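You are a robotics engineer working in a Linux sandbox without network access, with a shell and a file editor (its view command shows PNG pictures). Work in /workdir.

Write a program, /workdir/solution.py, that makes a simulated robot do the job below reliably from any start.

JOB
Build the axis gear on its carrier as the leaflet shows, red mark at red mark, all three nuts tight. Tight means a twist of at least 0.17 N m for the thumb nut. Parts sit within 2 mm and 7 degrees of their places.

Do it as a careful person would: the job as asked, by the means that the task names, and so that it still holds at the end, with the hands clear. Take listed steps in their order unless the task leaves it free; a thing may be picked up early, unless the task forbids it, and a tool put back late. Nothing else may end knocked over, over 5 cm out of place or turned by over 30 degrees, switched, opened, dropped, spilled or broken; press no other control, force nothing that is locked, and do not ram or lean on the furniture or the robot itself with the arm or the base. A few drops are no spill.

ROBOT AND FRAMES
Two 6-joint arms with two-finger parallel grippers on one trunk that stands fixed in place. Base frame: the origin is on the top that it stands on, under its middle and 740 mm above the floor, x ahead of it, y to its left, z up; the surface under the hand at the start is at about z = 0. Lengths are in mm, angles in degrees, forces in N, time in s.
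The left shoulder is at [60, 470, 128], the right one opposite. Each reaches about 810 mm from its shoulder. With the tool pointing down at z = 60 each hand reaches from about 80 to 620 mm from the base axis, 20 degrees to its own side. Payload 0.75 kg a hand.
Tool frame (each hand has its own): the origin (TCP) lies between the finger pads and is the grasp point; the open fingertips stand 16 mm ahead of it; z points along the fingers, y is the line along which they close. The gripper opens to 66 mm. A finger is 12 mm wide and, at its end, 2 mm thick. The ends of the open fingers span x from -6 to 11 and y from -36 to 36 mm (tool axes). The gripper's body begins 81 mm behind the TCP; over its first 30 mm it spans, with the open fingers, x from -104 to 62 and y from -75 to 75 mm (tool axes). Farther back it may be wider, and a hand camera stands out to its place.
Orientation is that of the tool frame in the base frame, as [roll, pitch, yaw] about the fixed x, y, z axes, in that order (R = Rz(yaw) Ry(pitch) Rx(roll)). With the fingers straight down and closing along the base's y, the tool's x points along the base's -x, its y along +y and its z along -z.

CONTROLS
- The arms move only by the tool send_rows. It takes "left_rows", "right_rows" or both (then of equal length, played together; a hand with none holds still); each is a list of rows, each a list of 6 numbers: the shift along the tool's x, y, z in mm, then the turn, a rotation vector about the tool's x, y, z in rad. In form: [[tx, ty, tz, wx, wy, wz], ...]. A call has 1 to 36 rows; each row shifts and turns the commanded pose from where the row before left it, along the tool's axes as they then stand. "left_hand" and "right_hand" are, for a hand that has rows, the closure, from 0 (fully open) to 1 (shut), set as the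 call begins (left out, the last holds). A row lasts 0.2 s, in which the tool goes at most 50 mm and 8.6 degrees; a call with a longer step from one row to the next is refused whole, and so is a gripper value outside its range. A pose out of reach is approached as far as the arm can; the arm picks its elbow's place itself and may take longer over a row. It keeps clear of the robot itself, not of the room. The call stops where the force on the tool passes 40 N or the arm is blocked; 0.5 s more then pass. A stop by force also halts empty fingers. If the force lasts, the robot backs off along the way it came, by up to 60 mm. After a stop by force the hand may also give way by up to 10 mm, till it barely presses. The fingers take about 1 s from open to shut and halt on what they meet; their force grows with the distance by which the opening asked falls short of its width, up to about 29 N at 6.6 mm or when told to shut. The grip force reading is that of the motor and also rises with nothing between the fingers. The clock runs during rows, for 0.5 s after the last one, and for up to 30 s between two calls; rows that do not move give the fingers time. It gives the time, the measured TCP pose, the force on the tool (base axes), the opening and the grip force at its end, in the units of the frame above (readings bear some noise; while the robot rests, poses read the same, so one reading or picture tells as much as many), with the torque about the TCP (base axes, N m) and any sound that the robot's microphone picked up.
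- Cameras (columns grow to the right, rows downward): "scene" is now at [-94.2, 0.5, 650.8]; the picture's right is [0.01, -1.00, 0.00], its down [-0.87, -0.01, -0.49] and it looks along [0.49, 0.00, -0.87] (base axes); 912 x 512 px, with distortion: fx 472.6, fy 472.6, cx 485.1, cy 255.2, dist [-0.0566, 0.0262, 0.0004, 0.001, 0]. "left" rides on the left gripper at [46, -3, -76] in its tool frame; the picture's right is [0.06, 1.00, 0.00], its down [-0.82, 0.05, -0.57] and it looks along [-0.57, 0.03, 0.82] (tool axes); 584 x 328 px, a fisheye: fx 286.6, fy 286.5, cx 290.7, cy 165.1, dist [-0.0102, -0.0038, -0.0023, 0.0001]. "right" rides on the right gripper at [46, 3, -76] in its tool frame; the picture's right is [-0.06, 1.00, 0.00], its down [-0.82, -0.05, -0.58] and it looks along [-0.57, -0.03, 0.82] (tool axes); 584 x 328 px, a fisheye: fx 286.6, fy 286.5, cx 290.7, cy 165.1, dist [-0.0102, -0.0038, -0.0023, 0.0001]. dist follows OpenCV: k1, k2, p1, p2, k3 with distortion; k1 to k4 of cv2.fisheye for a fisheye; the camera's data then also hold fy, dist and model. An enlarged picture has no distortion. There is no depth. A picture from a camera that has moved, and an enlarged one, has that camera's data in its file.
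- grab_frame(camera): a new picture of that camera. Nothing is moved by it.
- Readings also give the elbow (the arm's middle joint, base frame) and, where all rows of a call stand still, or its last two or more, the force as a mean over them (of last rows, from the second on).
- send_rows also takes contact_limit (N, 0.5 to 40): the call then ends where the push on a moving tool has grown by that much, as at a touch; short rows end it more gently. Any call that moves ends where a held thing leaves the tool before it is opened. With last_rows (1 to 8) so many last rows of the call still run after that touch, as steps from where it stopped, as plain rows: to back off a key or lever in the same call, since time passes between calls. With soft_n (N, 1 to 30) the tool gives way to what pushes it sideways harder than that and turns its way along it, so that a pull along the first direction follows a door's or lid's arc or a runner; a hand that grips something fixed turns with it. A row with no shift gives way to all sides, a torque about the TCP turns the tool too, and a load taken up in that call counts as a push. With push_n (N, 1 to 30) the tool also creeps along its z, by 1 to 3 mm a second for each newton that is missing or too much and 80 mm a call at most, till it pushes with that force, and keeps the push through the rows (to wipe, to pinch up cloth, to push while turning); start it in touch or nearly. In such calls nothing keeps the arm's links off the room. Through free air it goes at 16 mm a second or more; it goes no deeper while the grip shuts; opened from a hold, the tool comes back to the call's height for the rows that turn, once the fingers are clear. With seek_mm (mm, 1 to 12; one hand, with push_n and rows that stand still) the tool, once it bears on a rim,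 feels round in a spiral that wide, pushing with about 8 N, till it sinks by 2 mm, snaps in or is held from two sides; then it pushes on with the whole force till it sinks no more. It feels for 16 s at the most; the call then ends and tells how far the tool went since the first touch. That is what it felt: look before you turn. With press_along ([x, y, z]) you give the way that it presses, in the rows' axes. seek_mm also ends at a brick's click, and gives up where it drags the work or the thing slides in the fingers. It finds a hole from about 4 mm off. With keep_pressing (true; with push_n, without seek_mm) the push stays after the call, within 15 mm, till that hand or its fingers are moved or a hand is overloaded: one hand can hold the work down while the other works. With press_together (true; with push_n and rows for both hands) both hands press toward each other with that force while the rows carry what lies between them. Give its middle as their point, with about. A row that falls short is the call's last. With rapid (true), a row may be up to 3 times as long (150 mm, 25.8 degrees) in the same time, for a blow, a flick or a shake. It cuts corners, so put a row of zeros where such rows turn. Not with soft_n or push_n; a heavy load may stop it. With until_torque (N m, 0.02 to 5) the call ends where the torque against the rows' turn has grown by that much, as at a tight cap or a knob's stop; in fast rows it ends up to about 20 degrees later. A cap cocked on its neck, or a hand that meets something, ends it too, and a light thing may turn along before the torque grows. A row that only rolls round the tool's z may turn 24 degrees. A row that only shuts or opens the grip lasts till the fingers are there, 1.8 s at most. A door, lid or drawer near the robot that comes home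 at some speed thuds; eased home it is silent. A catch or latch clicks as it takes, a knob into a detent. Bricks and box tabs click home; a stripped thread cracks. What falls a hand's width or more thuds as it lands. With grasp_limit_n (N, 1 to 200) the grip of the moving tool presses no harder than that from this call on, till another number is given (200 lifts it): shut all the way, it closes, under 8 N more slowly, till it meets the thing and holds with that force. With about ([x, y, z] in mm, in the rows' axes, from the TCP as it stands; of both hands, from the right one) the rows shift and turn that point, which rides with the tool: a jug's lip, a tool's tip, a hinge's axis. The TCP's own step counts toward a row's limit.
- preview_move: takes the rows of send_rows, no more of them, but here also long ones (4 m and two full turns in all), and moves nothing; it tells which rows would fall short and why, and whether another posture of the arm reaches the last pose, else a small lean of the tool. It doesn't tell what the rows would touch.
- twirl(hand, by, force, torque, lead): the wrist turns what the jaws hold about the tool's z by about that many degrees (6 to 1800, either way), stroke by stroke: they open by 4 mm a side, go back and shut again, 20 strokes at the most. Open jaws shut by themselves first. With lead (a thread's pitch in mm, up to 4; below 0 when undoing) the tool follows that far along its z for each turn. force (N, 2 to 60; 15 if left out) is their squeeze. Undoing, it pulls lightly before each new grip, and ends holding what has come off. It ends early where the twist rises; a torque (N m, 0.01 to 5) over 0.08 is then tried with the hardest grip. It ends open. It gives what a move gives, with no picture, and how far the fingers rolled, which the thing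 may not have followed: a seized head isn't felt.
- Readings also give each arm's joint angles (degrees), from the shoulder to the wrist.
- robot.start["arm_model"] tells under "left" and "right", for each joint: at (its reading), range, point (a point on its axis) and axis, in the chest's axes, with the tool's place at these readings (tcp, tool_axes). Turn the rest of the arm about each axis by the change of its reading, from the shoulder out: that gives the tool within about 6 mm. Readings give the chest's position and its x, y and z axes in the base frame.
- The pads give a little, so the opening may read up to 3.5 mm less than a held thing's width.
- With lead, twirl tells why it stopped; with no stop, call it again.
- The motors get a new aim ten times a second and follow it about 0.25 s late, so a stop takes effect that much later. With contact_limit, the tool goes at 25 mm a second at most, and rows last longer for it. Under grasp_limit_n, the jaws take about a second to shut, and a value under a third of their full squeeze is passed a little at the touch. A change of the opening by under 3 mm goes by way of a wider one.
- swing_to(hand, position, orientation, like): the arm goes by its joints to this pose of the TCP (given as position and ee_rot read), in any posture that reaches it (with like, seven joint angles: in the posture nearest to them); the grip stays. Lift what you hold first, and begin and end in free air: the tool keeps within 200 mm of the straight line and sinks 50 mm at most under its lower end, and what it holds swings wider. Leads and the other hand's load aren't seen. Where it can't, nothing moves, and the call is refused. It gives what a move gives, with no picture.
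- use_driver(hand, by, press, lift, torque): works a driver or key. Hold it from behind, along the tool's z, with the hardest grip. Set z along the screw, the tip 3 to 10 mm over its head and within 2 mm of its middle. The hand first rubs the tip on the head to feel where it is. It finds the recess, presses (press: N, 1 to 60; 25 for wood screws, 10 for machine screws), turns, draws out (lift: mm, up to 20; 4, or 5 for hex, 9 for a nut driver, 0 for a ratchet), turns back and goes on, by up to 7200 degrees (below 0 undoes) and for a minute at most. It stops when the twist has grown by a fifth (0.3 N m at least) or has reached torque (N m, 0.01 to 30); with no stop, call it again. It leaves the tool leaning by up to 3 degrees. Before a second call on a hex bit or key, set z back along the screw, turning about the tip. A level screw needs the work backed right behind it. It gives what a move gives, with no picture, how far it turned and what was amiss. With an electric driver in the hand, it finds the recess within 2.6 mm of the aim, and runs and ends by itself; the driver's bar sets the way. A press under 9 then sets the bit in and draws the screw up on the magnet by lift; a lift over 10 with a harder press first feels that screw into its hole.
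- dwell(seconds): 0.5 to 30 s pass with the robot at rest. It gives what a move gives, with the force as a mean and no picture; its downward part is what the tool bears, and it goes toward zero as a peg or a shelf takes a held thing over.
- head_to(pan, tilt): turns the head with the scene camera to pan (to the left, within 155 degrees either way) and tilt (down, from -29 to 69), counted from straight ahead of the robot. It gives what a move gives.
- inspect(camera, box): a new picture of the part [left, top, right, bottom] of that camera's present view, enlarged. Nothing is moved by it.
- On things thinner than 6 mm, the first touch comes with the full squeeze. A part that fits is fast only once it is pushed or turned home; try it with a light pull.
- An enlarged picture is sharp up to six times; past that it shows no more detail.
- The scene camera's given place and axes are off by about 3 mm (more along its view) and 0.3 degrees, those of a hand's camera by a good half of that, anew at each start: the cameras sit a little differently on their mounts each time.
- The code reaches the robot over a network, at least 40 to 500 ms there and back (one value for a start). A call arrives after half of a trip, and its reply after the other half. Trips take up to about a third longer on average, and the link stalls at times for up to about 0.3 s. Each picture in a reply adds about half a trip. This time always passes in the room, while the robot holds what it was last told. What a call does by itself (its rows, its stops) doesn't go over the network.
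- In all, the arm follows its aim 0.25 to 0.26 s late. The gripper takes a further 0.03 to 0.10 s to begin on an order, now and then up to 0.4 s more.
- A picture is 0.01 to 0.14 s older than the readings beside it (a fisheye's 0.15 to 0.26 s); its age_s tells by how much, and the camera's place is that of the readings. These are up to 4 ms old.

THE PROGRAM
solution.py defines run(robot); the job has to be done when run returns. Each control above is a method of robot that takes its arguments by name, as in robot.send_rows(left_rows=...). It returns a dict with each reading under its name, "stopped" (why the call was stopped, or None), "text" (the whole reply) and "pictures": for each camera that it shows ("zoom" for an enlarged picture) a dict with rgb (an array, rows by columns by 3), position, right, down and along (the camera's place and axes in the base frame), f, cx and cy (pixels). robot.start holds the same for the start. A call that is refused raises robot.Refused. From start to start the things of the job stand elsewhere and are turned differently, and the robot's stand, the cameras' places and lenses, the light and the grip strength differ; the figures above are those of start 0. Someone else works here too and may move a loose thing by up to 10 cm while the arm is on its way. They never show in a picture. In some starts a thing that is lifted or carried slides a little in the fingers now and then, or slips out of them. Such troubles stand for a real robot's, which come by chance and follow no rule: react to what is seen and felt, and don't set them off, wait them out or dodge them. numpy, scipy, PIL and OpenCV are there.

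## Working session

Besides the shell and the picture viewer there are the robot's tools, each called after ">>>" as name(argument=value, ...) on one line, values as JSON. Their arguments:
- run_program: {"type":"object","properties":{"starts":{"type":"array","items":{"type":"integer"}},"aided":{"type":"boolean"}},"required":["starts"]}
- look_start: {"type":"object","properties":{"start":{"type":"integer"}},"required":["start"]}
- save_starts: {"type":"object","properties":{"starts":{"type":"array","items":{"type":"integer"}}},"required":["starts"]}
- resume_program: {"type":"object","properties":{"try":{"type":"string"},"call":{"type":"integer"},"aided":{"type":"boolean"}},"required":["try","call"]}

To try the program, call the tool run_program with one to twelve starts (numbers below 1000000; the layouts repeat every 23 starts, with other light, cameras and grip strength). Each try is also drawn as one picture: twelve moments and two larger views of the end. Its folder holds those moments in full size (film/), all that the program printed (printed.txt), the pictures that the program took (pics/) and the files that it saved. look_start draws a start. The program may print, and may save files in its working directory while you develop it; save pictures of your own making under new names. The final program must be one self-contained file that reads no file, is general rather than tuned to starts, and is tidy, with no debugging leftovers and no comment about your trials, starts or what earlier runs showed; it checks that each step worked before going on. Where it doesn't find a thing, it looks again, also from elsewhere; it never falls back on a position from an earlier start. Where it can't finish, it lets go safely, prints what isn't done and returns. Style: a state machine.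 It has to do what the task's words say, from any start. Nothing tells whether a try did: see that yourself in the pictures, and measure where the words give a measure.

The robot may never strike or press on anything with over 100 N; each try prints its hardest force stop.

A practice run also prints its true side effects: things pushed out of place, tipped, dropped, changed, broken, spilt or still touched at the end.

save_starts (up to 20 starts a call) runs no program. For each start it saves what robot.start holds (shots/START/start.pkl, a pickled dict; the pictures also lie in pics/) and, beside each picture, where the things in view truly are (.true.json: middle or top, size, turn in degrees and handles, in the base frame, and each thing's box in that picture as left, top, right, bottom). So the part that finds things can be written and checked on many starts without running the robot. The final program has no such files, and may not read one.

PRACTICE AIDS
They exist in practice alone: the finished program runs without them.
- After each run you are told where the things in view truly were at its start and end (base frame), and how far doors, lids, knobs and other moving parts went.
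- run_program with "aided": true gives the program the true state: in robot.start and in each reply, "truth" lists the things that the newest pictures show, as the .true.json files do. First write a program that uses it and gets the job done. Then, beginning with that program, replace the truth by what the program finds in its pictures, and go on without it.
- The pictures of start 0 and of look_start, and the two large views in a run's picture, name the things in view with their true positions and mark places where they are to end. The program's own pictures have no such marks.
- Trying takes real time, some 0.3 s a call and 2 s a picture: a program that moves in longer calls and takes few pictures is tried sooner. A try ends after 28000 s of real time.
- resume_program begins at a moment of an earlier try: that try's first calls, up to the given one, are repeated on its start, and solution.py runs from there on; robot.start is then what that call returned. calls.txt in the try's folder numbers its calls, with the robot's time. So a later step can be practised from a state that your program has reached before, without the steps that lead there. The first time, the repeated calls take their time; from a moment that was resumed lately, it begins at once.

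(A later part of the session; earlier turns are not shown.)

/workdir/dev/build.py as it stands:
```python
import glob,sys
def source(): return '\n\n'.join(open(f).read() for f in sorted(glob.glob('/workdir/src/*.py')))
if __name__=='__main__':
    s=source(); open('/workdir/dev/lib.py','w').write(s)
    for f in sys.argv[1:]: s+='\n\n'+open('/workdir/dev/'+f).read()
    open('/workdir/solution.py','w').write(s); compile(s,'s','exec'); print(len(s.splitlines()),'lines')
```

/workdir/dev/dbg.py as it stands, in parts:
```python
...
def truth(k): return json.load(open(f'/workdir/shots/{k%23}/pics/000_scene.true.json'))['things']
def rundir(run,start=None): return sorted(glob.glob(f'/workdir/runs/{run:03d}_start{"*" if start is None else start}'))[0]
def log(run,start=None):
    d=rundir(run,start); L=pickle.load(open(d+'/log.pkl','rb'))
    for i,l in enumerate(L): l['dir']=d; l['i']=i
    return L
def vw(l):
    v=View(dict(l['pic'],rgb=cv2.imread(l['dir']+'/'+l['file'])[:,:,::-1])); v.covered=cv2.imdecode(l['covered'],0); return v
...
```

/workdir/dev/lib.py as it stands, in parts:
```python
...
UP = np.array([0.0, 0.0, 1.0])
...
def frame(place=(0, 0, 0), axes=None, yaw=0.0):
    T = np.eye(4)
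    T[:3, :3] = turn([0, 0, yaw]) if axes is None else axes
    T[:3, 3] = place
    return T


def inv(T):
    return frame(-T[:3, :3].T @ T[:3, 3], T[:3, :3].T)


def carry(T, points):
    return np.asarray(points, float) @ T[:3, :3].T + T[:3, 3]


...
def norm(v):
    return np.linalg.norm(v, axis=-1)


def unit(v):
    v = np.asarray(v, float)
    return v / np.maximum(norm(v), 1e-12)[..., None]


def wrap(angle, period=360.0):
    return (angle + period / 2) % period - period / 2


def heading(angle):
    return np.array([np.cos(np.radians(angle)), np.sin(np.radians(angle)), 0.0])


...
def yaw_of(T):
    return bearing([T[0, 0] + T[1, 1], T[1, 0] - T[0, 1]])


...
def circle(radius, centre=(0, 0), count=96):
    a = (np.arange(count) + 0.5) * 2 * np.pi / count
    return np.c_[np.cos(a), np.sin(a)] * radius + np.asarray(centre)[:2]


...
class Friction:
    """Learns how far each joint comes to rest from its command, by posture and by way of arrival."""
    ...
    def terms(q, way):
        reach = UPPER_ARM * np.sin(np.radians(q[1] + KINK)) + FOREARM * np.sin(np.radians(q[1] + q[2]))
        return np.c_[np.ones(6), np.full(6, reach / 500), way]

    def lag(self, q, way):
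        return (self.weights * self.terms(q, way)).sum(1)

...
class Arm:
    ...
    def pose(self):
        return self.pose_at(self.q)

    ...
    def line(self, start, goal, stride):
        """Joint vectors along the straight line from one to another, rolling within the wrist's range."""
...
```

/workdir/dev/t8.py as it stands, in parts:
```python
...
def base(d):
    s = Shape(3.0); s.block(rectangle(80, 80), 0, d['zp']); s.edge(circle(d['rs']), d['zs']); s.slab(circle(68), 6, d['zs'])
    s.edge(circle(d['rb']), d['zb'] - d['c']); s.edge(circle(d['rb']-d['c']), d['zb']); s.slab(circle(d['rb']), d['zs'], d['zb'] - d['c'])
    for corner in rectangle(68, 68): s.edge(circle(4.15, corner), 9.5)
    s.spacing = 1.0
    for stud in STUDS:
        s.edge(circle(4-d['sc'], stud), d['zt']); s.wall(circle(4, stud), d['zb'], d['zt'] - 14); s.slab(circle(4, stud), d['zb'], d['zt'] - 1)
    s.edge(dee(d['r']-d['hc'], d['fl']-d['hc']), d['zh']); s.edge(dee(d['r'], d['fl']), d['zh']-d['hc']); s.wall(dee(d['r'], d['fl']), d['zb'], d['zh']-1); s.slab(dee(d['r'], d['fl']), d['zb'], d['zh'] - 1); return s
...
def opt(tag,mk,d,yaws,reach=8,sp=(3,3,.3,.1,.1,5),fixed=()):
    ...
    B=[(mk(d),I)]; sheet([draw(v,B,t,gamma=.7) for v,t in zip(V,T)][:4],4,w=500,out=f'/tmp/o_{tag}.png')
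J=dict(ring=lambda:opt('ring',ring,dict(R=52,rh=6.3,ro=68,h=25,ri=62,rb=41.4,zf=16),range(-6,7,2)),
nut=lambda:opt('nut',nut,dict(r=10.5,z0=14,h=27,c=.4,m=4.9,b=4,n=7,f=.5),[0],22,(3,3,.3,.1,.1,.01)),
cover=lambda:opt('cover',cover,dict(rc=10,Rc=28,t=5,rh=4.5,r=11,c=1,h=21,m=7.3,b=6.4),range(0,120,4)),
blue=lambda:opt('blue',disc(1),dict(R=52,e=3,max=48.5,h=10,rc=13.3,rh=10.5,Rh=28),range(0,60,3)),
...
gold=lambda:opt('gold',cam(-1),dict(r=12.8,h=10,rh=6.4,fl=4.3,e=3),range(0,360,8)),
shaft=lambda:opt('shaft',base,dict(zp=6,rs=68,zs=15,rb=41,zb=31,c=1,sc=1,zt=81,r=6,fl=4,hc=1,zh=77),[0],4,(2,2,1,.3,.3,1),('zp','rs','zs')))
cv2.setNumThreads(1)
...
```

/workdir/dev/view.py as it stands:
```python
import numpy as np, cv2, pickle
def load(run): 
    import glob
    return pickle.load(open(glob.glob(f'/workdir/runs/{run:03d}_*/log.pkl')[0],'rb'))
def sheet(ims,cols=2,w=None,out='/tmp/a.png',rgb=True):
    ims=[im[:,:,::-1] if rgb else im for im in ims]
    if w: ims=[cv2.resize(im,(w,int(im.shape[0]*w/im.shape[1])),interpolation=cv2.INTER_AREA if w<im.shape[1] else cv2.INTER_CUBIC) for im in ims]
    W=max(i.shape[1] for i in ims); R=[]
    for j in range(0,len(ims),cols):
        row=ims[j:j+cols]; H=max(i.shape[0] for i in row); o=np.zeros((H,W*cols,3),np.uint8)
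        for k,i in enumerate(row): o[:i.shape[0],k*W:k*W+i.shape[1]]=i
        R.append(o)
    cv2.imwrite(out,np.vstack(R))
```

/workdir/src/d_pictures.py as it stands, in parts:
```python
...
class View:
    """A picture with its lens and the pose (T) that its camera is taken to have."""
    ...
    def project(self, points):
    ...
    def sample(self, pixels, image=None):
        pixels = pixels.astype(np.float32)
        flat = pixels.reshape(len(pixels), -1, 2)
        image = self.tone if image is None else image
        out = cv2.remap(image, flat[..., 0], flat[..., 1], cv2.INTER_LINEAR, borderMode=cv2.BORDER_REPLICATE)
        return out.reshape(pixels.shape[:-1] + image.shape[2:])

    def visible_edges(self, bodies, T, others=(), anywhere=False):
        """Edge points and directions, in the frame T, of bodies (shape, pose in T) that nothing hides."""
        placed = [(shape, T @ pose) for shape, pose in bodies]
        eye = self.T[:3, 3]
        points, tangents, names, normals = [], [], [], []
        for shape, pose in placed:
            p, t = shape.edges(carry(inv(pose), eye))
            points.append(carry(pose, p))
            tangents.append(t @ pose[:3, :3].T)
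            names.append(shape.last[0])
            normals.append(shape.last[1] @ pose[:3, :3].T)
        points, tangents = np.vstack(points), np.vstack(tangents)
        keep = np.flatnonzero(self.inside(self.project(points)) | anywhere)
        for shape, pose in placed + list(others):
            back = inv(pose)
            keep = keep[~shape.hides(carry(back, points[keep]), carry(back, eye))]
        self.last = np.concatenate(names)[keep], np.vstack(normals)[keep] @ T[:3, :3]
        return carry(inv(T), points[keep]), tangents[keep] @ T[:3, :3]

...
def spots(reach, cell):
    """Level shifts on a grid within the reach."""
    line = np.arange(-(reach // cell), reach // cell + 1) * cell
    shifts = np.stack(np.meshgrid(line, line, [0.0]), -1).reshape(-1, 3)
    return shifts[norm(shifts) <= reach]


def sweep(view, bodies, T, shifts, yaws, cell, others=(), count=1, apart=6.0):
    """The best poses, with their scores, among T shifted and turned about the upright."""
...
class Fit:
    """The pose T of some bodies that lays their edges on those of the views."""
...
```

View /tmp/a.png

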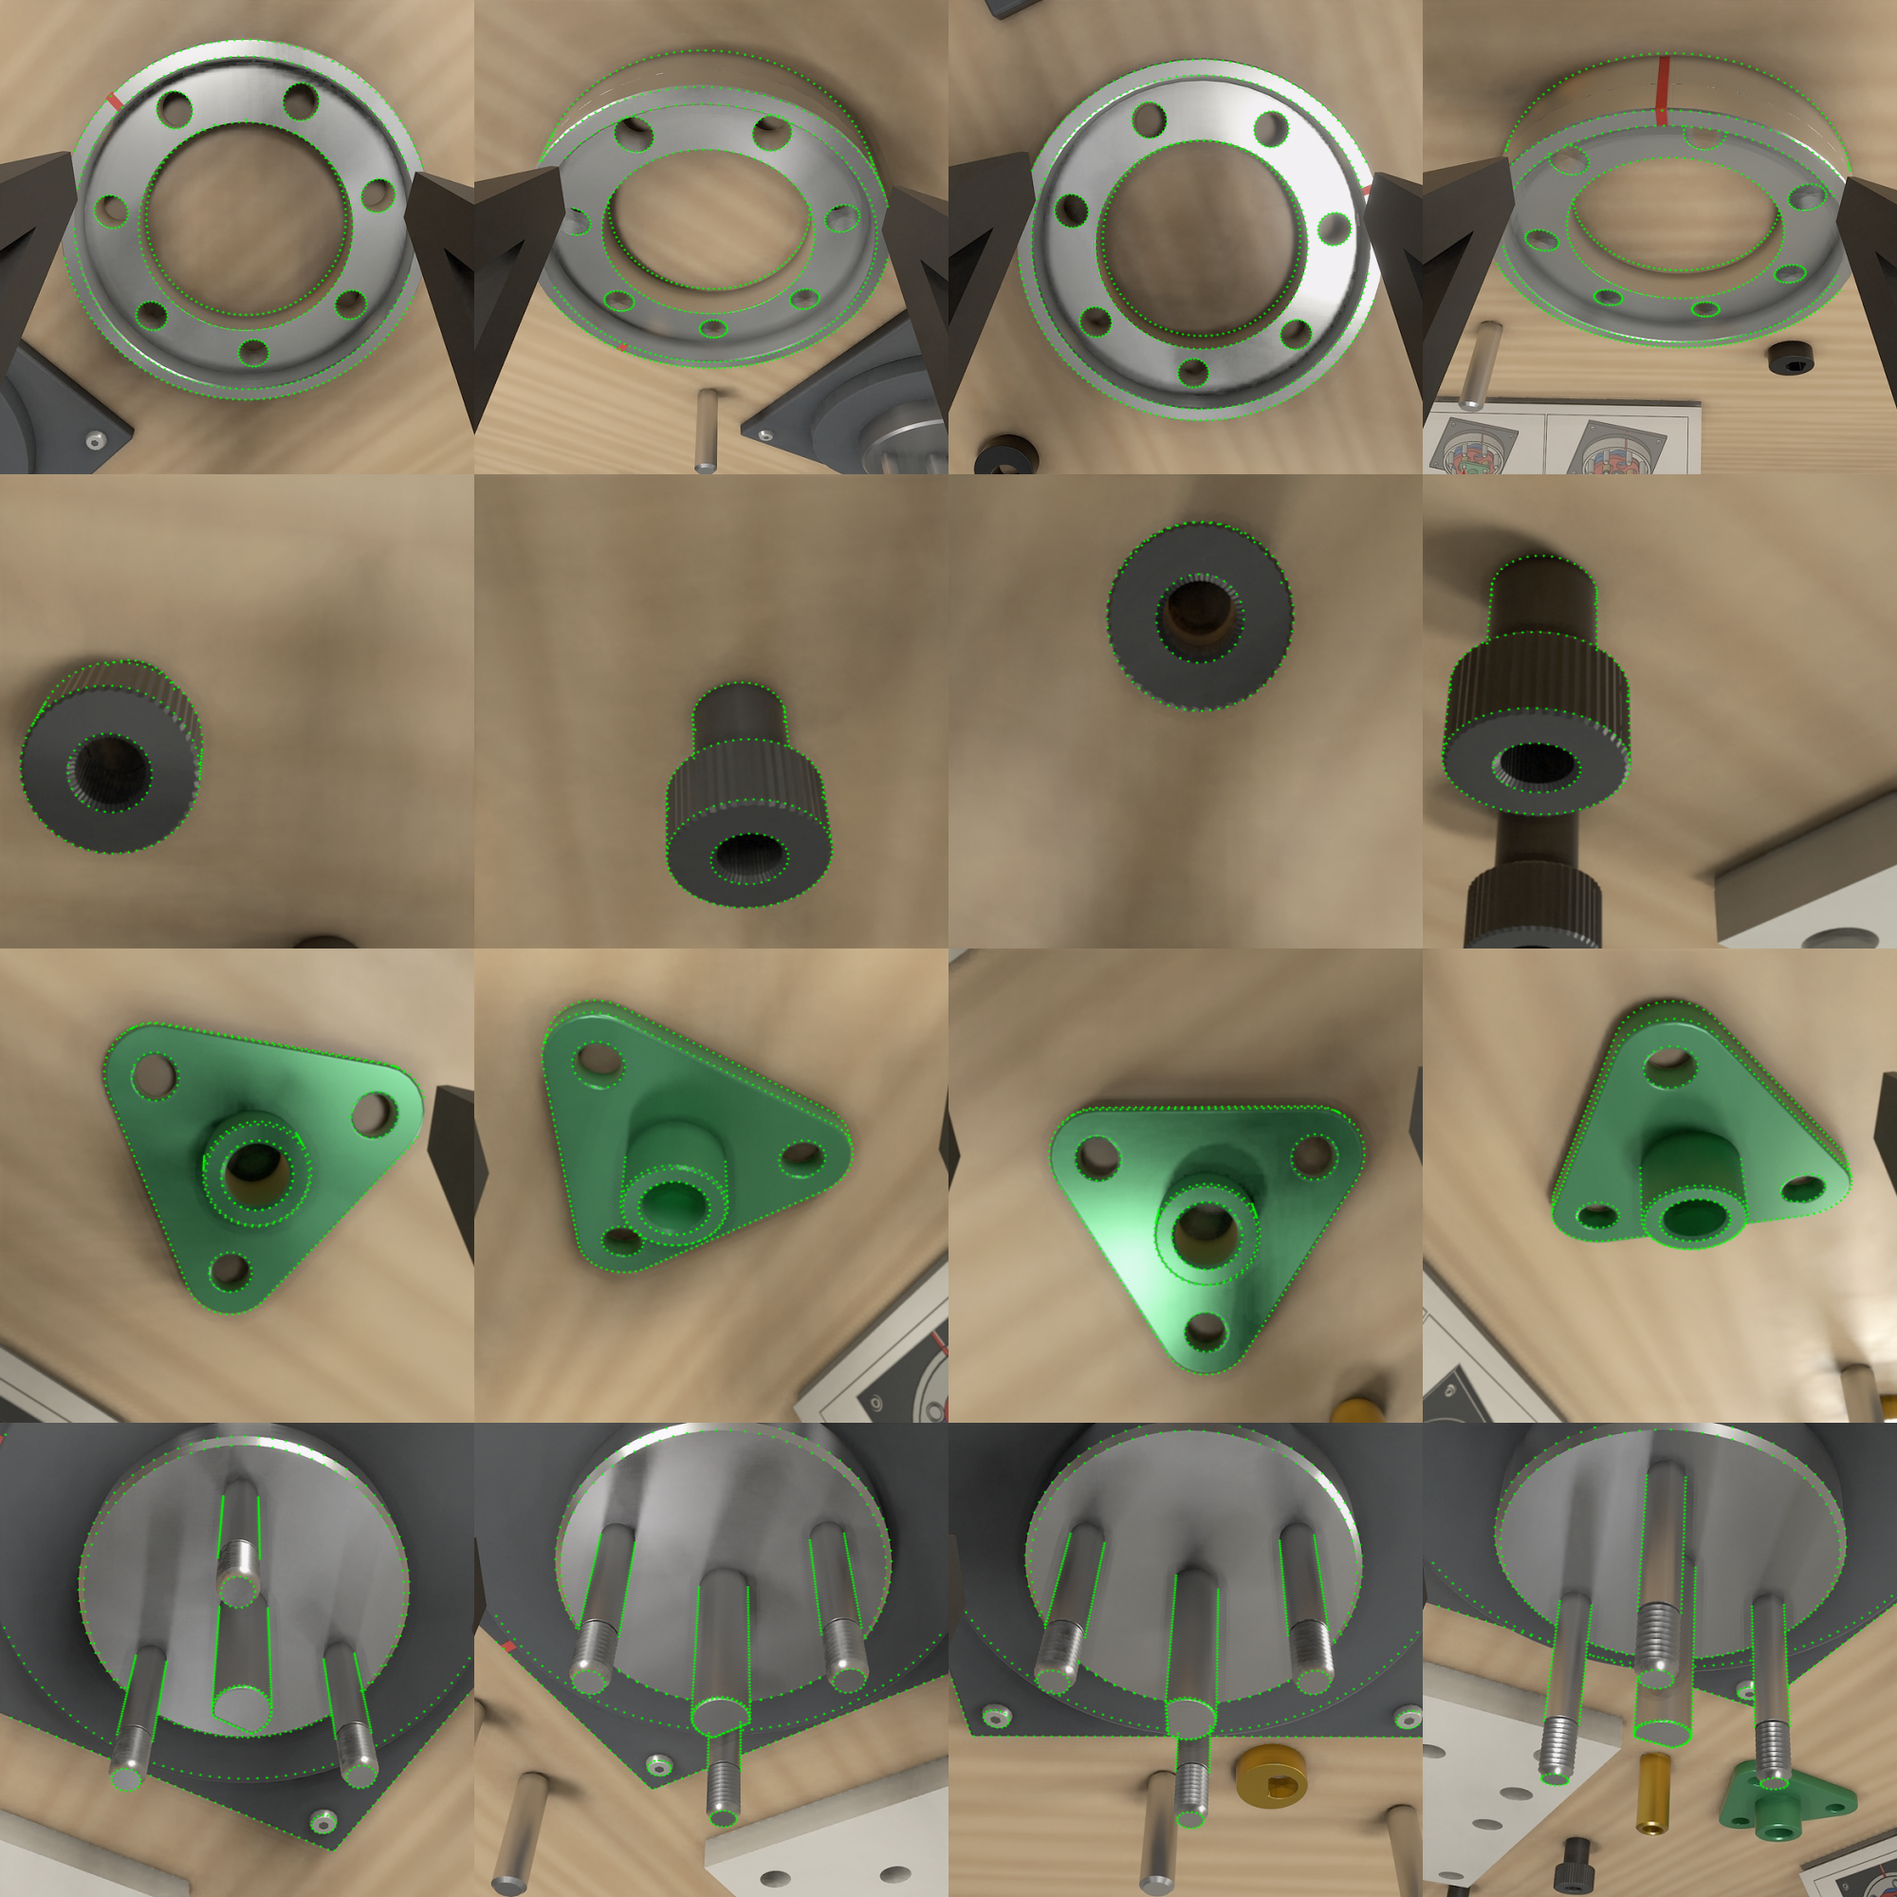

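```bash
cd /workdir/dev; python - <<'E'
s=open('t8.py').read()
s=s.replace("dict(R=52,rh=6.3,ro=68,h=25,ri=62,rb=41.4,zf=16),range(-6,7,2))","dict(R=52,rh=6.35,ro=67.7,h=25,ri=62.5,rb=41.3,zf=14),range(-6,7,2),fixed=('h',))")
s=s.replace("dict(r=10.5,z0=14,h=27,c=.4,m=4.9,b=4,n=7,f=.5),[0],22,(3,3,.3,.1,.1,.01))","dict(r=11,z0=14,h=26,c=.5,m=5.1,b=4.1,n=7,f=0),[0],22,(3,3,.3,.1,.1,.01),('h',))")
s=s.replace("dict(rc=10,Rc=28,t=5,rh=4.5,r=11,c=1,h=21,m=7.3,b=6.4),range(0,120,4))","dict(rc=11,Rc=28,t=5,rh=4.8,r=11,c=1,h=21,m=7.3,b=6.4),range(0,120,4),fixed=('Rc','h'))")
s=s.replace("dict(zp=6,rs=68,zs=15,rb=41,zb=31,c=1,sc=1,zt=81,r=6,fl=4,hc=1,zh=77),[0],4,(2,2,1,.3,.3,1),('zp','rs','zs')))","dict(zp=6,rs=68,zs=17,rb=41,zb=31,c=1.5,sc=1.2,zt=81,r=6,fl=4,hc=.2,zh=77),[0],4,(2,2,1,.3,.3,1),('zt',)),\ntray=lambda:opt('tray',tray,dict(a=65,b=108,h=16),[0],30))")
open('t8.py','w').write(s)
E
export OMP_NUM_THREADS=1 OPENBLAS_NUM_THREADS=1; (python t8.py ring nut cover tray > /tmp/o1.txt 2>&1 &  python t8.py shaft > /tmp/o2.txt 2>&1; wait); cat /tmp/o1.txt /tmp/o2.txt; python -c "
from dbg import *
sheet([cv2.imread(f'/tmp/o_{t}.png') for t in ('tray','shaft')],1,rgb=False)"
```

```text
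ring 0.67 {'R': 52, 'rh': 6.35, 'ro': 67.4, 'h': 25, 'ri': 62.5, 'rb': 41.3, 'zf': 13.8} [(347.5, 161.7, -0.4, -2.1), (348.0, 161.5, -0.7, -2.1), (347.3, 160.9, -0.4, -2.0), (347.3, 161.0, -0.5, -2.1)]
nut 0.61 {'r': 11.1, 'z0': 14.4, 'h': 26, 'c': 0.5, 'm': 5.2, 'b': 4.4, 'n': 7, 'f': -2.5} [(310.3, -447.5, -0.1, 0.0), (308.8, -447.9, -0.0, 0.0), (308.3, -446.0, -0.2, -0.0), (310.7, -447.7, 0.7, 0.0), (310.0, -448.3, 0.6, -0.0)]
cover 0.55 {'rc': 10.8, 'Rc': 28, 't': 5.4, 'rh': 5.1, 'r': 10.4, 'c': 0, 'h': 21, 'm': 7.3, 'b': 7.3} [(442.4, -180.2, -0.2, 23.8), (441.6, -179.2, -0.5, 24.0), (441.7, -179.6, -0.5, 23.8), (442.4, -181.8, 0.0, 23.8)]
tray 0.87 {'a': 65, 'b': 110, 'h': 14.5} [(282.4, -260.9, 0.1, 0.1), (280.7, -260.3, -0.4, 0.1), (281.2, -261.1, 0.2, 0.2)]
shaft 0.68 {'zp': 5.9, 'rs': 68, 'zs': 17.2, 'rb': 41, 'zb': 31.4, 'c': 1.5, 'sc': 1.0, 'zt': 81, 'r': 6, 'fl': 4.1, 'hc': 0.2, 'zh': 76.9} [(302.2, -26.2, -0.1, 0.2), (302.3, -26.0, -0.6, 0.2), (301.9, -26.3, -0.1, 0.2), (302.0, -26.2, -0.1, 0.1), (302.6, -26.3, 0.2, 0.2), (301.8, -26.5, 0.2, 0.3), (303.0, -27.1, -0.2, 0.2), (301.5, -26.4, 0.6, 0.2), (302.3, -27.6, 0.8, 0.1)]
```

View /tmp/a.png

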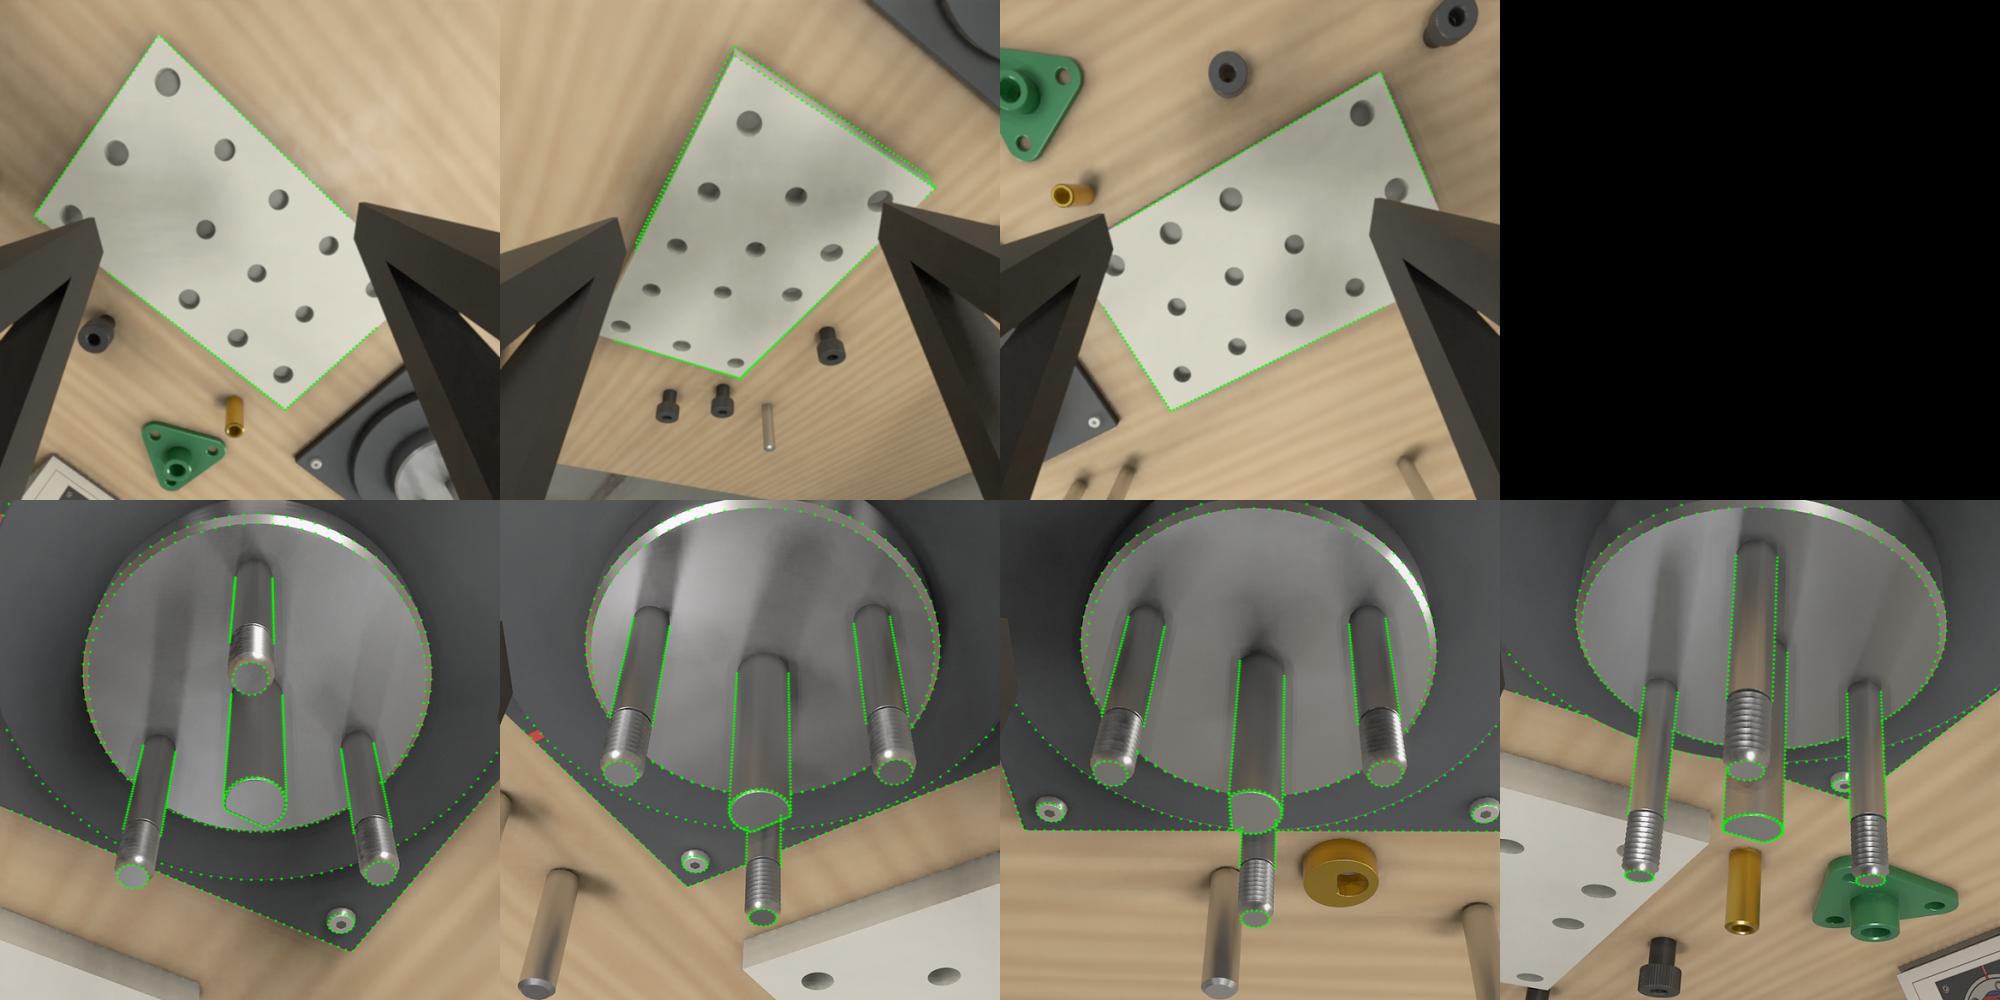

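```bash
cd /workdir/dev
cat > t9.py <<'E'
from dbg import *
import matplotlib; matplotlib.use('Agg'); import matplotlib.pyplot as plt
F=pickle.load(open(rundir(11)+'/fr.pkl','rb'))
fig,ax=plt.subplots(2,6,figsize=(20,7))
for r,side in enumerate(('left','right')):
    D=[f for f in F if f['side']==side]
    q=np.array([f['q'] for f in D]); lag=wrap(np.array([f['cmd'] for f in D])-q); way=np.array([f['way'] for f in D]); mv=np.abs(np.diff(q,axis=0,prepend=q[:1]))
    reach=np.array([Friction.terms(x,np.zeros(6))[0,1] for x in q])
    for j in range(6):
        x=reach if j<3 else q[:,5]
        ax[r,j].scatter(x,lag[:,j],c=np.where(way[:,j]>0,'r','b')); ax[r,j].grid(); ax[r,j].set_title(f'{side} q{j+1}')
plt.tight_layout(); plt.savefig('/tmp/a.png',dpi=80)
E
python t9.py 2>&1 | tail -3
```

```text
    import matplotlib; matplotlib.use('Agg'); import matplotlib.pyplot as plt
    ^^^^^^^^^^^^^^^^^
ModuleNotFoundError: No module named 'matplotlib'
```

```bash
cd /workdir/dev; cat >> dbg.py <<'E'
def scatter(x,y,c,title,yr=None,w=330,h=280):
    im=np.full((h,w,3),255,np.uint8); x=np.array(x,float); y=np.array(y,float); x0,x1=x.min(),x.max()+1e-9; y0,y1=yr or (y.min(),y.max())
    P=lambda a,b:(int(35+(a-x0)/(x1-x0)*(w-45)),int(h-20-(b-y0)/(y1-y0)*(h-40)))
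    for g in np.linspace(y0,y1,11): cv2.line(im,P(x0,g),P(x1,g),(215,)*3); cv2.putText(im,'%.1f'%g,(0,P(0,g)[1]+4),0,.38,(0,0,0))
    for a,b,k in zip(x,y,c): cv2.circle(im,P(a,b),2,k,-1)
    cv2.putText(im,'%s  x %.2f..%.2f'%(title,x0,x1),(35,12),0,.42,(0,0,0)); return im
E
cat > t9.py <<'E'
from dbg import *
F=pickle.load(open(rundir(11)+'/fr.pkl','rb')); ims=[]
for r,side in enumerate(('left','right')):
    D=[f for f in F if f['side']==side]
    q=np.array([f['q'] for f in D]); lag=wrap(np.array([f['cmd'] for f in D])-q); way=np.array([f['way'] for f in D]); mv=np.abs(np.diff(q,axis=0,prepend=q[:1]))
    reach=np.array([Friction.terms(x,np.zeros(6))[0,1] for x in q])
    for j in range(6):
        ims.append(scatter(reach if j<3 else q[:,5],lag[:,j],[((255,0,0) if w>0 else (0,0,255)) if m>4 else ((255,160,0) if w>0 else (0,200,200)) for w,m in zip(way[:,j],mv[:,j])],f'{side} q{j+1}',(-2.5,2.5)))
sheet(ims,6)
E
python t9.py
```

```text
(no output)
```

View /tmp/a.png

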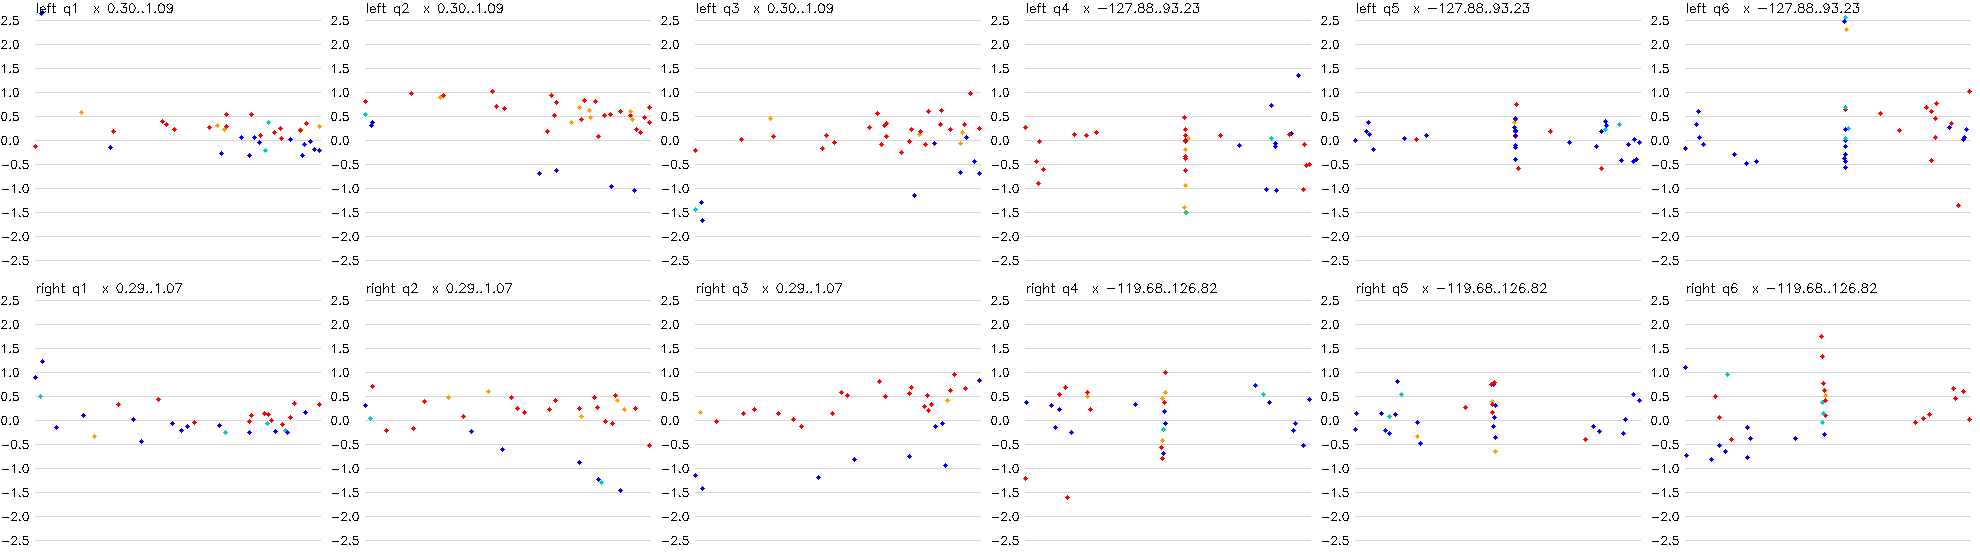

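```bash
cd /workdir/src; cat > b_shapes.py <<'E'
# ---------------------------------------------------------------- shapes

def circle(radius, centre=(0, 0), count=96):
    a = (np.arange(count) + 0.5) * 2 * np.pi / count
    return np.c_[np.cos(a), np.sin(a)] * radius + np.asarray(centre)[:2]


def rectangle(half_x, half_y):
    return np.array([[-1, -1], [1, -1], [1, 1], [-1, 1]], float) * [half_x, half_y]


def dee(radius, flat, centre=(0, 0)):
    outline = circle(radius)
    outline[:, 1] = np.maximum(outline[:, 1], -flat)
    return outline + centre


def resample(outline, spacing, least=16):
    """Evenly spaced points of a closed outline, with their tangents."""
    closed = np.vstack([outline, outline[:1]])
    s = np.r_[0, np.cumsum(norm(np.diff(closed, axis=0)))]
    count = max(least, int(s[-1] / spacing))
    at = (np.arange(count) + 0.5) * s[-1] / count

    def point(t):
        return np.c_[np.interp(t % s[-1], s, closed[:, 0]), np.interp(t % s[-1], s, closed[:, 1])]
    return point(at), unit(point(at + 0.4) - point(at - 0.4))


class Shape:
    """A body made of upright slabs, with the edges that a camera can see on it.

    Its posts (x, y, radius, top) are a coarse stand-in that the hand keeps clear of.
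    """
    CELL = 0.25

    def __init__(self, spacing):
        self.spacing = spacing
        self.points, self.tangents, self.posts = np.zeros((0, 3)), np.zeros((0, 3)), np.zeros((0, 4))
        self.walls, self.slabs = [], []

    def edge(self, outline, z):
        p, t = resample(outline, self.spacing)
        self.points = np.vstack([self.points, np.c_[p, np.full(len(p), z)]])
        self.tangents = np.vstack([self.tangents, np.c_[t, np.zeros(len(p))]])

    def slab(self, outline, z0, z1, holes=()):
        low, high = outline.min(0) - 1, outline.max(0) + 1
        mask = np.zeros(np.ceil((high - low) / self.CELL).astype(int)[::-1] + 1, np.uint8)
        for loop, value in [(outline, 1)] + [(hole, 0) for hole in holes]:
            cv2.fillPoly(mask, [np.round((loop - low) / self.CELL * 16).astype(np.int32)], value, shift=4)
        mask = cv2.erode(mask, cv2.getStructuringElement(cv2.MORPH_ELLIPSE, (5, 5)))
        self.slabs.append((np.r_[low, z0 + 0.3], np.r_[high, z1 - 0.3], mask.astype(bool)))

    def column(self, outline, z0, z1, holes=()):
        """A slab whose outline is seen against what lies behind it."""
        count = max(2, int((z1 - z0) / self.spacing))
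        p, t = resample(outline, 0.5, 64)
        self.walls.append((p, np.c_[t[:, 1], -t[:, 0]], z0 + (np.arange(count) + 0.5) * (z1 - z0) / count))
        self.slab(outline, z0, z1, holes)

    def block(self, outline, z0, z1, holes=()):
        """A column with sharp edges."""
        self.column(outline, z0, z1, holes)
        self.edge(outline, z0)
        for loop in [outline, *holes]:
            self.edge(loop, z1)

    def post(self, places, radius, top):
        for place in np.atleast_2d(places):
            self.posts = np.vstack([self.posts, [place[0], place[1], radius, top]])

    def edges(self, eye):
        """Points and directions of the edges and of the outline as seen from eye."""
        points, tangents = [self.points], [self.tangents]
        for p, n, heights in self.walls:
            facing = ((eye[:2] - p) * n).sum(1) > 0
            for i in np.flatnonzero(facing != np.roll(facing, 1)):
                points.append(np.c_[np.tile((p[i] + p[i - 1]) / 2, (len(heights), 1)), heights])
                tangents.append(np.tile(UP, (len(heights), 1)))
        return np.vstack(points), np.vstack(tangents)

    def hides(self, points, eye):
        """Which of the points lie behind this body."""
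        hidden = np.zeros(len(points), bool)
        ray = eye - points
        ray[np.abs(ray) < 1e-9] = 1e-9
        for low, high, mask in self.slabs:
            a, b = (low - points) / ray, (high - points) / ray
            enter = np.maximum(np.minimum(a, b).max(1), 0)
            leave = np.minimum(np.maximum(a, b).min(1), 1)
            k = np.flatnonzero((enter < leave) & ~hidden)
            if len(k):
                t = enter[k, None] + (leave - enter)[k, None] * np.linspace(0, 1, 16)
                cell = np.round((points[k, None, :2] + t[..., None] * ray[k, None, :2] - low[:2]) / self.CELL).astype(int)
                hidden[k] = mask[cell[..., 1], cell[..., 0]].any(1)
        return hidden
E
cat > c_parts.py <<'E'
# ---------------------------------------------------------------- parts
# Each part's frame lies under its middle and has the base's axes when it is in place; the red marks are at -x.

MIDDLE = np.zeros(3)
STUDS = [heading(a) * 28 for a in (0, 120, 240)]
DISC_HOLES = [heading(a) * 28 for a in range(0, 360, 60)]
PIN_HOLES = [heading(k * 360 / 7 - 90) * 52 for k in range(7)]
THROW = 3.0
SEAT_Z, BOSS_Z, STUD_Z, SHAFT_Z = 17.0, 31.2, 81.0, 77.0


def grid(half_x, half_y, spacing):
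    x, y = (np.linspace(-half, half, int(2 * half / spacing) + 2) for half in (half_x, half_y))
    return np.stack(np.meshgrid(x, y), -1).reshape(-1, 2)


def base_shape():
    s = Shape(3.0)
    s.block(rectangle(80, 80), 0, 6)
    s.edge(circle(68), SEAT_Z)
    s.slab(circle(68), 6, SEAT_Z)
    s.edge(circle(41), BOSS_Z - 1.5)
    s.edge(circle(39.5), BOSS_Z)
    s.slab(circle(41), SEAT_Z, BOSS_Z - 1.2)
    for corner in rectangle(68, 68):
        s.edge(circle(4.15, corner), 9.5)
    s.spacing = 1.5
    for stud in STUDS:
        s.edge(circle(3, stud), STUD_Z)
        s.column(circle(4, stud), BOSS_Z, STUD_Z - 1)
    s.edge(dee(5.9, 4.0), SHAFT_Z)
    s.column(dee(6, 4.1), BOSS_Z, SHAFT_Z)
    s.post(grid(68, 68, 18), 14, 9.5)
    s.post(MIDDLE, 68, SEAT_Z)
    s.post(MIDDLE, 41, BOSS_Z)
    s.post(MIDDLE, 6, SHAFT_Z)
    s.post(STUDS, 4, STUD_Z)
    return s


def tray_shape():
    s = Shape(3.0)
    s.block(rectangle(65, 110), 0, 14.5)
    s.post(grid(54, 99, 16), 13, 14.5)
    return s


def ring_shape():
    s = Shape(2.5)
    holes = [circle(6.35, place) for place in PIN_HOLES]
    s.block(circle(67.45), 0, 25, [circle(62.5)])
    s.edge(circle(41.3), 14)
    s.edge(circle(41.3), 0)
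    s.slab(circle(64), 0, 14, [circle(41.3)] + holes)
    s.spacing = 1.5
    for hole in holes:
        s.edge(hole, 14)
    s.post(MIDDLE, 67.5, 14)
    s.post(circle(65, count=80), 2.8, 25)
    return s


def cam_shape(side):
    s = Shape(1.0)
    hole = dee(6.4, 4.35, (0, -side * THROW))
    s.block(circle(12.8), 0, 9.8, [hole])
    s.edge(hole, 0)
    s.post(MIDDLE, 12.8, 10)
    return s


def disc_shape(side):
    t = np.linspace(0, 2 * np.pi, 360, endpoint=False)
    track = 52.8 * np.exp(1j * t) - side * 2.9 * np.exp(7j * t)
    normal = 52.8 * np.exp(1j * t) - 7 * side * 2.9 * np.exp(7j * t)
    outline = track - 7.45 * normal / np.abs(normal)
    s = Shape(2.0)
    s.block(np.c_[outline.real, outline.imag], 0, 10, [circle(13.35)] + [circle(10.4, place) for place in DISC_HOLES])
    s.post(MIDDLE, 43, 10)
    s.post([heading(a + 15 + 15 * side) * 30 for a in range(0, 360, 60)], 18.5, 10)
    return s


def sleeve_shape():
    s = Shape(0.8)
    for radius, z in ((6, 34), (6.94, 33), (4.95, 34), (4.28, 33.3), (6.94, 1.1)):
        s.edge(circle(radius), z)
    s.column(circle(6.94), 1, 33)
    s.post(MIDDLE, 7, 34)
    return s


def pin_shape():
    s = Shape(0.8)
    for radius, z in ((4.45, 48), (5.94, 46.5), (5.94, 1.6)):
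        s.edge(circle(radius), z)
    s.column(circle(5.94), 1.5, 46.5)
    s.post(MIDDLE, 6, 48)
    return s


def cover_shape():
    s = Shape(1.5)
    outline = cv2.convexHull(np.vstack([circle(10.8, stud) for stud in STUDS]).astype(np.float32))[:, 0]
    s.block(outline.astype(float), 0.3, 5.4, [circle(5.0, stud) for stud in STUDS])
    s.edge(circle(10.4), 21)
    s.edge(circle(7.3), 21)
    s.column(circle(11), 6, 20.3)
    s.post(MIDDLE, 25, 6)
    s.post(STUDS + [0.6 * stud for stud in STUDS], 12, 6)
    s.post(MIDDLE, 11, 21)
    return s


def nut_shape():
    s = Shape(1.0)
    s.block(circle(10.9), 16.4, 27.5)
    s.edge(circle(5.1), 28)
    s.edge(circle(6.95), 0.3)
    s.column(circle(6.95), 0.3, 16.8)
    s.post(MIDDLE, 11, 28)
    return s


BASE, TRAY = base_shape(), tray_shape()
E
python - <<'E'
p='/workdir/src/d_pictures.py'; s=open(p).read()
s=s.replace("points, tangents, names, normals = [], [], [], []","points, tangents = [], []")
s=s.replace("            names.append(shape.last[0])\n            normals.append(shape.last[1] @ pose[:3, :3].T)\n","")
s=s.replace("        self.last = np.concatenate(names)[keep], np.vstack(normals)[keep] @ T[:3, :3]\n","")
open(p,'w').write(s)
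E
cd ../dev; python build.py; cat > t10.py <<'E'
from dbg import *
B=[(BASE,np.eye(4))]
SH={'pin ring':(ring_shape(),(45,14),90),'gold cam':(cam_shape(-1),(11.3,9.8),90),'black cam':(cam_shape(1),(11.3,9.8),90),'blue disc':(disc_shape(-1),(15.5,10),90),'red disc':(disc_shape(1),(15.5,10),90),'ring pin':(pin_shape(),(3,48),0),'roller sleeve':(sleeve_shape(),(5.8,34),0),'carrier cover':(cover_shape(),(15,5.5),90)}
st={}
for k in range(12):
    P=pickle.load(open(f'/workdir/runs/009_start{k}/pics.pkl','rb')); V=[View(p) for p in P]
    s,T=sweep(V[0],B,frame([290,-20,0]),spots(200,4),[0],4)[0]
    f=Fit(V[:1],B,T,[5,5,4,.3,.3,5],widths=(4,2,1)); f=Fit(V[1:],B,f.T,[5,5,4,.3,.3,5]); base=frame(f.T[:3,3]*[1,1,0],yaw=yaw_of(f.T))
    for v in V: v.T=base@inv(f.T)@v.T
    s,T=sweep(V[0],[(TRAY,np.eye(4))],frame([290,-250,0]),spots(200,4),[0],4)[0]; t=Fit(V[1:],[(TRAY,np.eye(4))],T,[5,5,.3,.1,.1,5])
    g=np.c_[grid(200,400,15)+[300,0],np.zeros(len(grid(200,400,15)))]
    wood=np.median(V[0].sample(V[0].project(g),V[0].rgb),0); err=[]
    for th in truth(k):
        sh,(r,z),y0=SH[th['name']]; X=np.array(th['centre'])*[1,1,0]+UP*th['foot_top_z'][0]
        v=min(V[1:],key=lambda v:np.abs((v.project(X+UP*15)-v.centre)/v.size).max())
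        if th['name']=='carrier cover': X=X+heading(th['yaw']-90)*0
        s,T=sweep(v,[(sh,np.eye(4))],frame(X),spots(12,1),[0] if y0==0 else range(0,360,10),1)[0]
        ff=Fit([v],[(sh,np.eye(4))],T,[3,3,1,.1,.1,5 if y0 else .01],widths=(1,.5))
        c=v.sample(v.project(carry(ff.T,np.c_[circle(r,count=16),np.full(16,z)])),v.rgb).astype(float)
        n=np.log((c+4)/(wood+4)); n=np.c_[n[:,0]-n[:,1],n[:,2]-n[:,1],n[:,1]]
        st.setdefault(th['name'],[]).append(np.r_[np.median(n,0),s,ff.share])
        if th['name']!='carrier cover': err.append(ff.T[:2,3]-X[:2])
    print(k,wood,'tray',(inv(base)@t.T)[:3,3],round(t.share,2),'err',np.mean(err,0),np.std(err,0))
for n,a in st.items(): print(n,np.min(a,0),np.median(a,0),np.max(a,0))
E
python t10.py
```

```text
691 linesTraceback (most recent call last):
  File "/workdir/dev/t10.py", line 17, in <module>
    s,T=sweep(v,[(sh,np.eye(4))],frame(X),spots(12,1),[0] if y0==0 else range(0,360,10),1)[0]
        ~~~~~~~~~~~~~~~~~~~~~~~~~~~~~~~~~~~~~~~~~~~~~~~~~~~~~~~~~~~~~~~~~~~~~~~~~~~~~~~~~~^^^
IndexError: list index out of range
```

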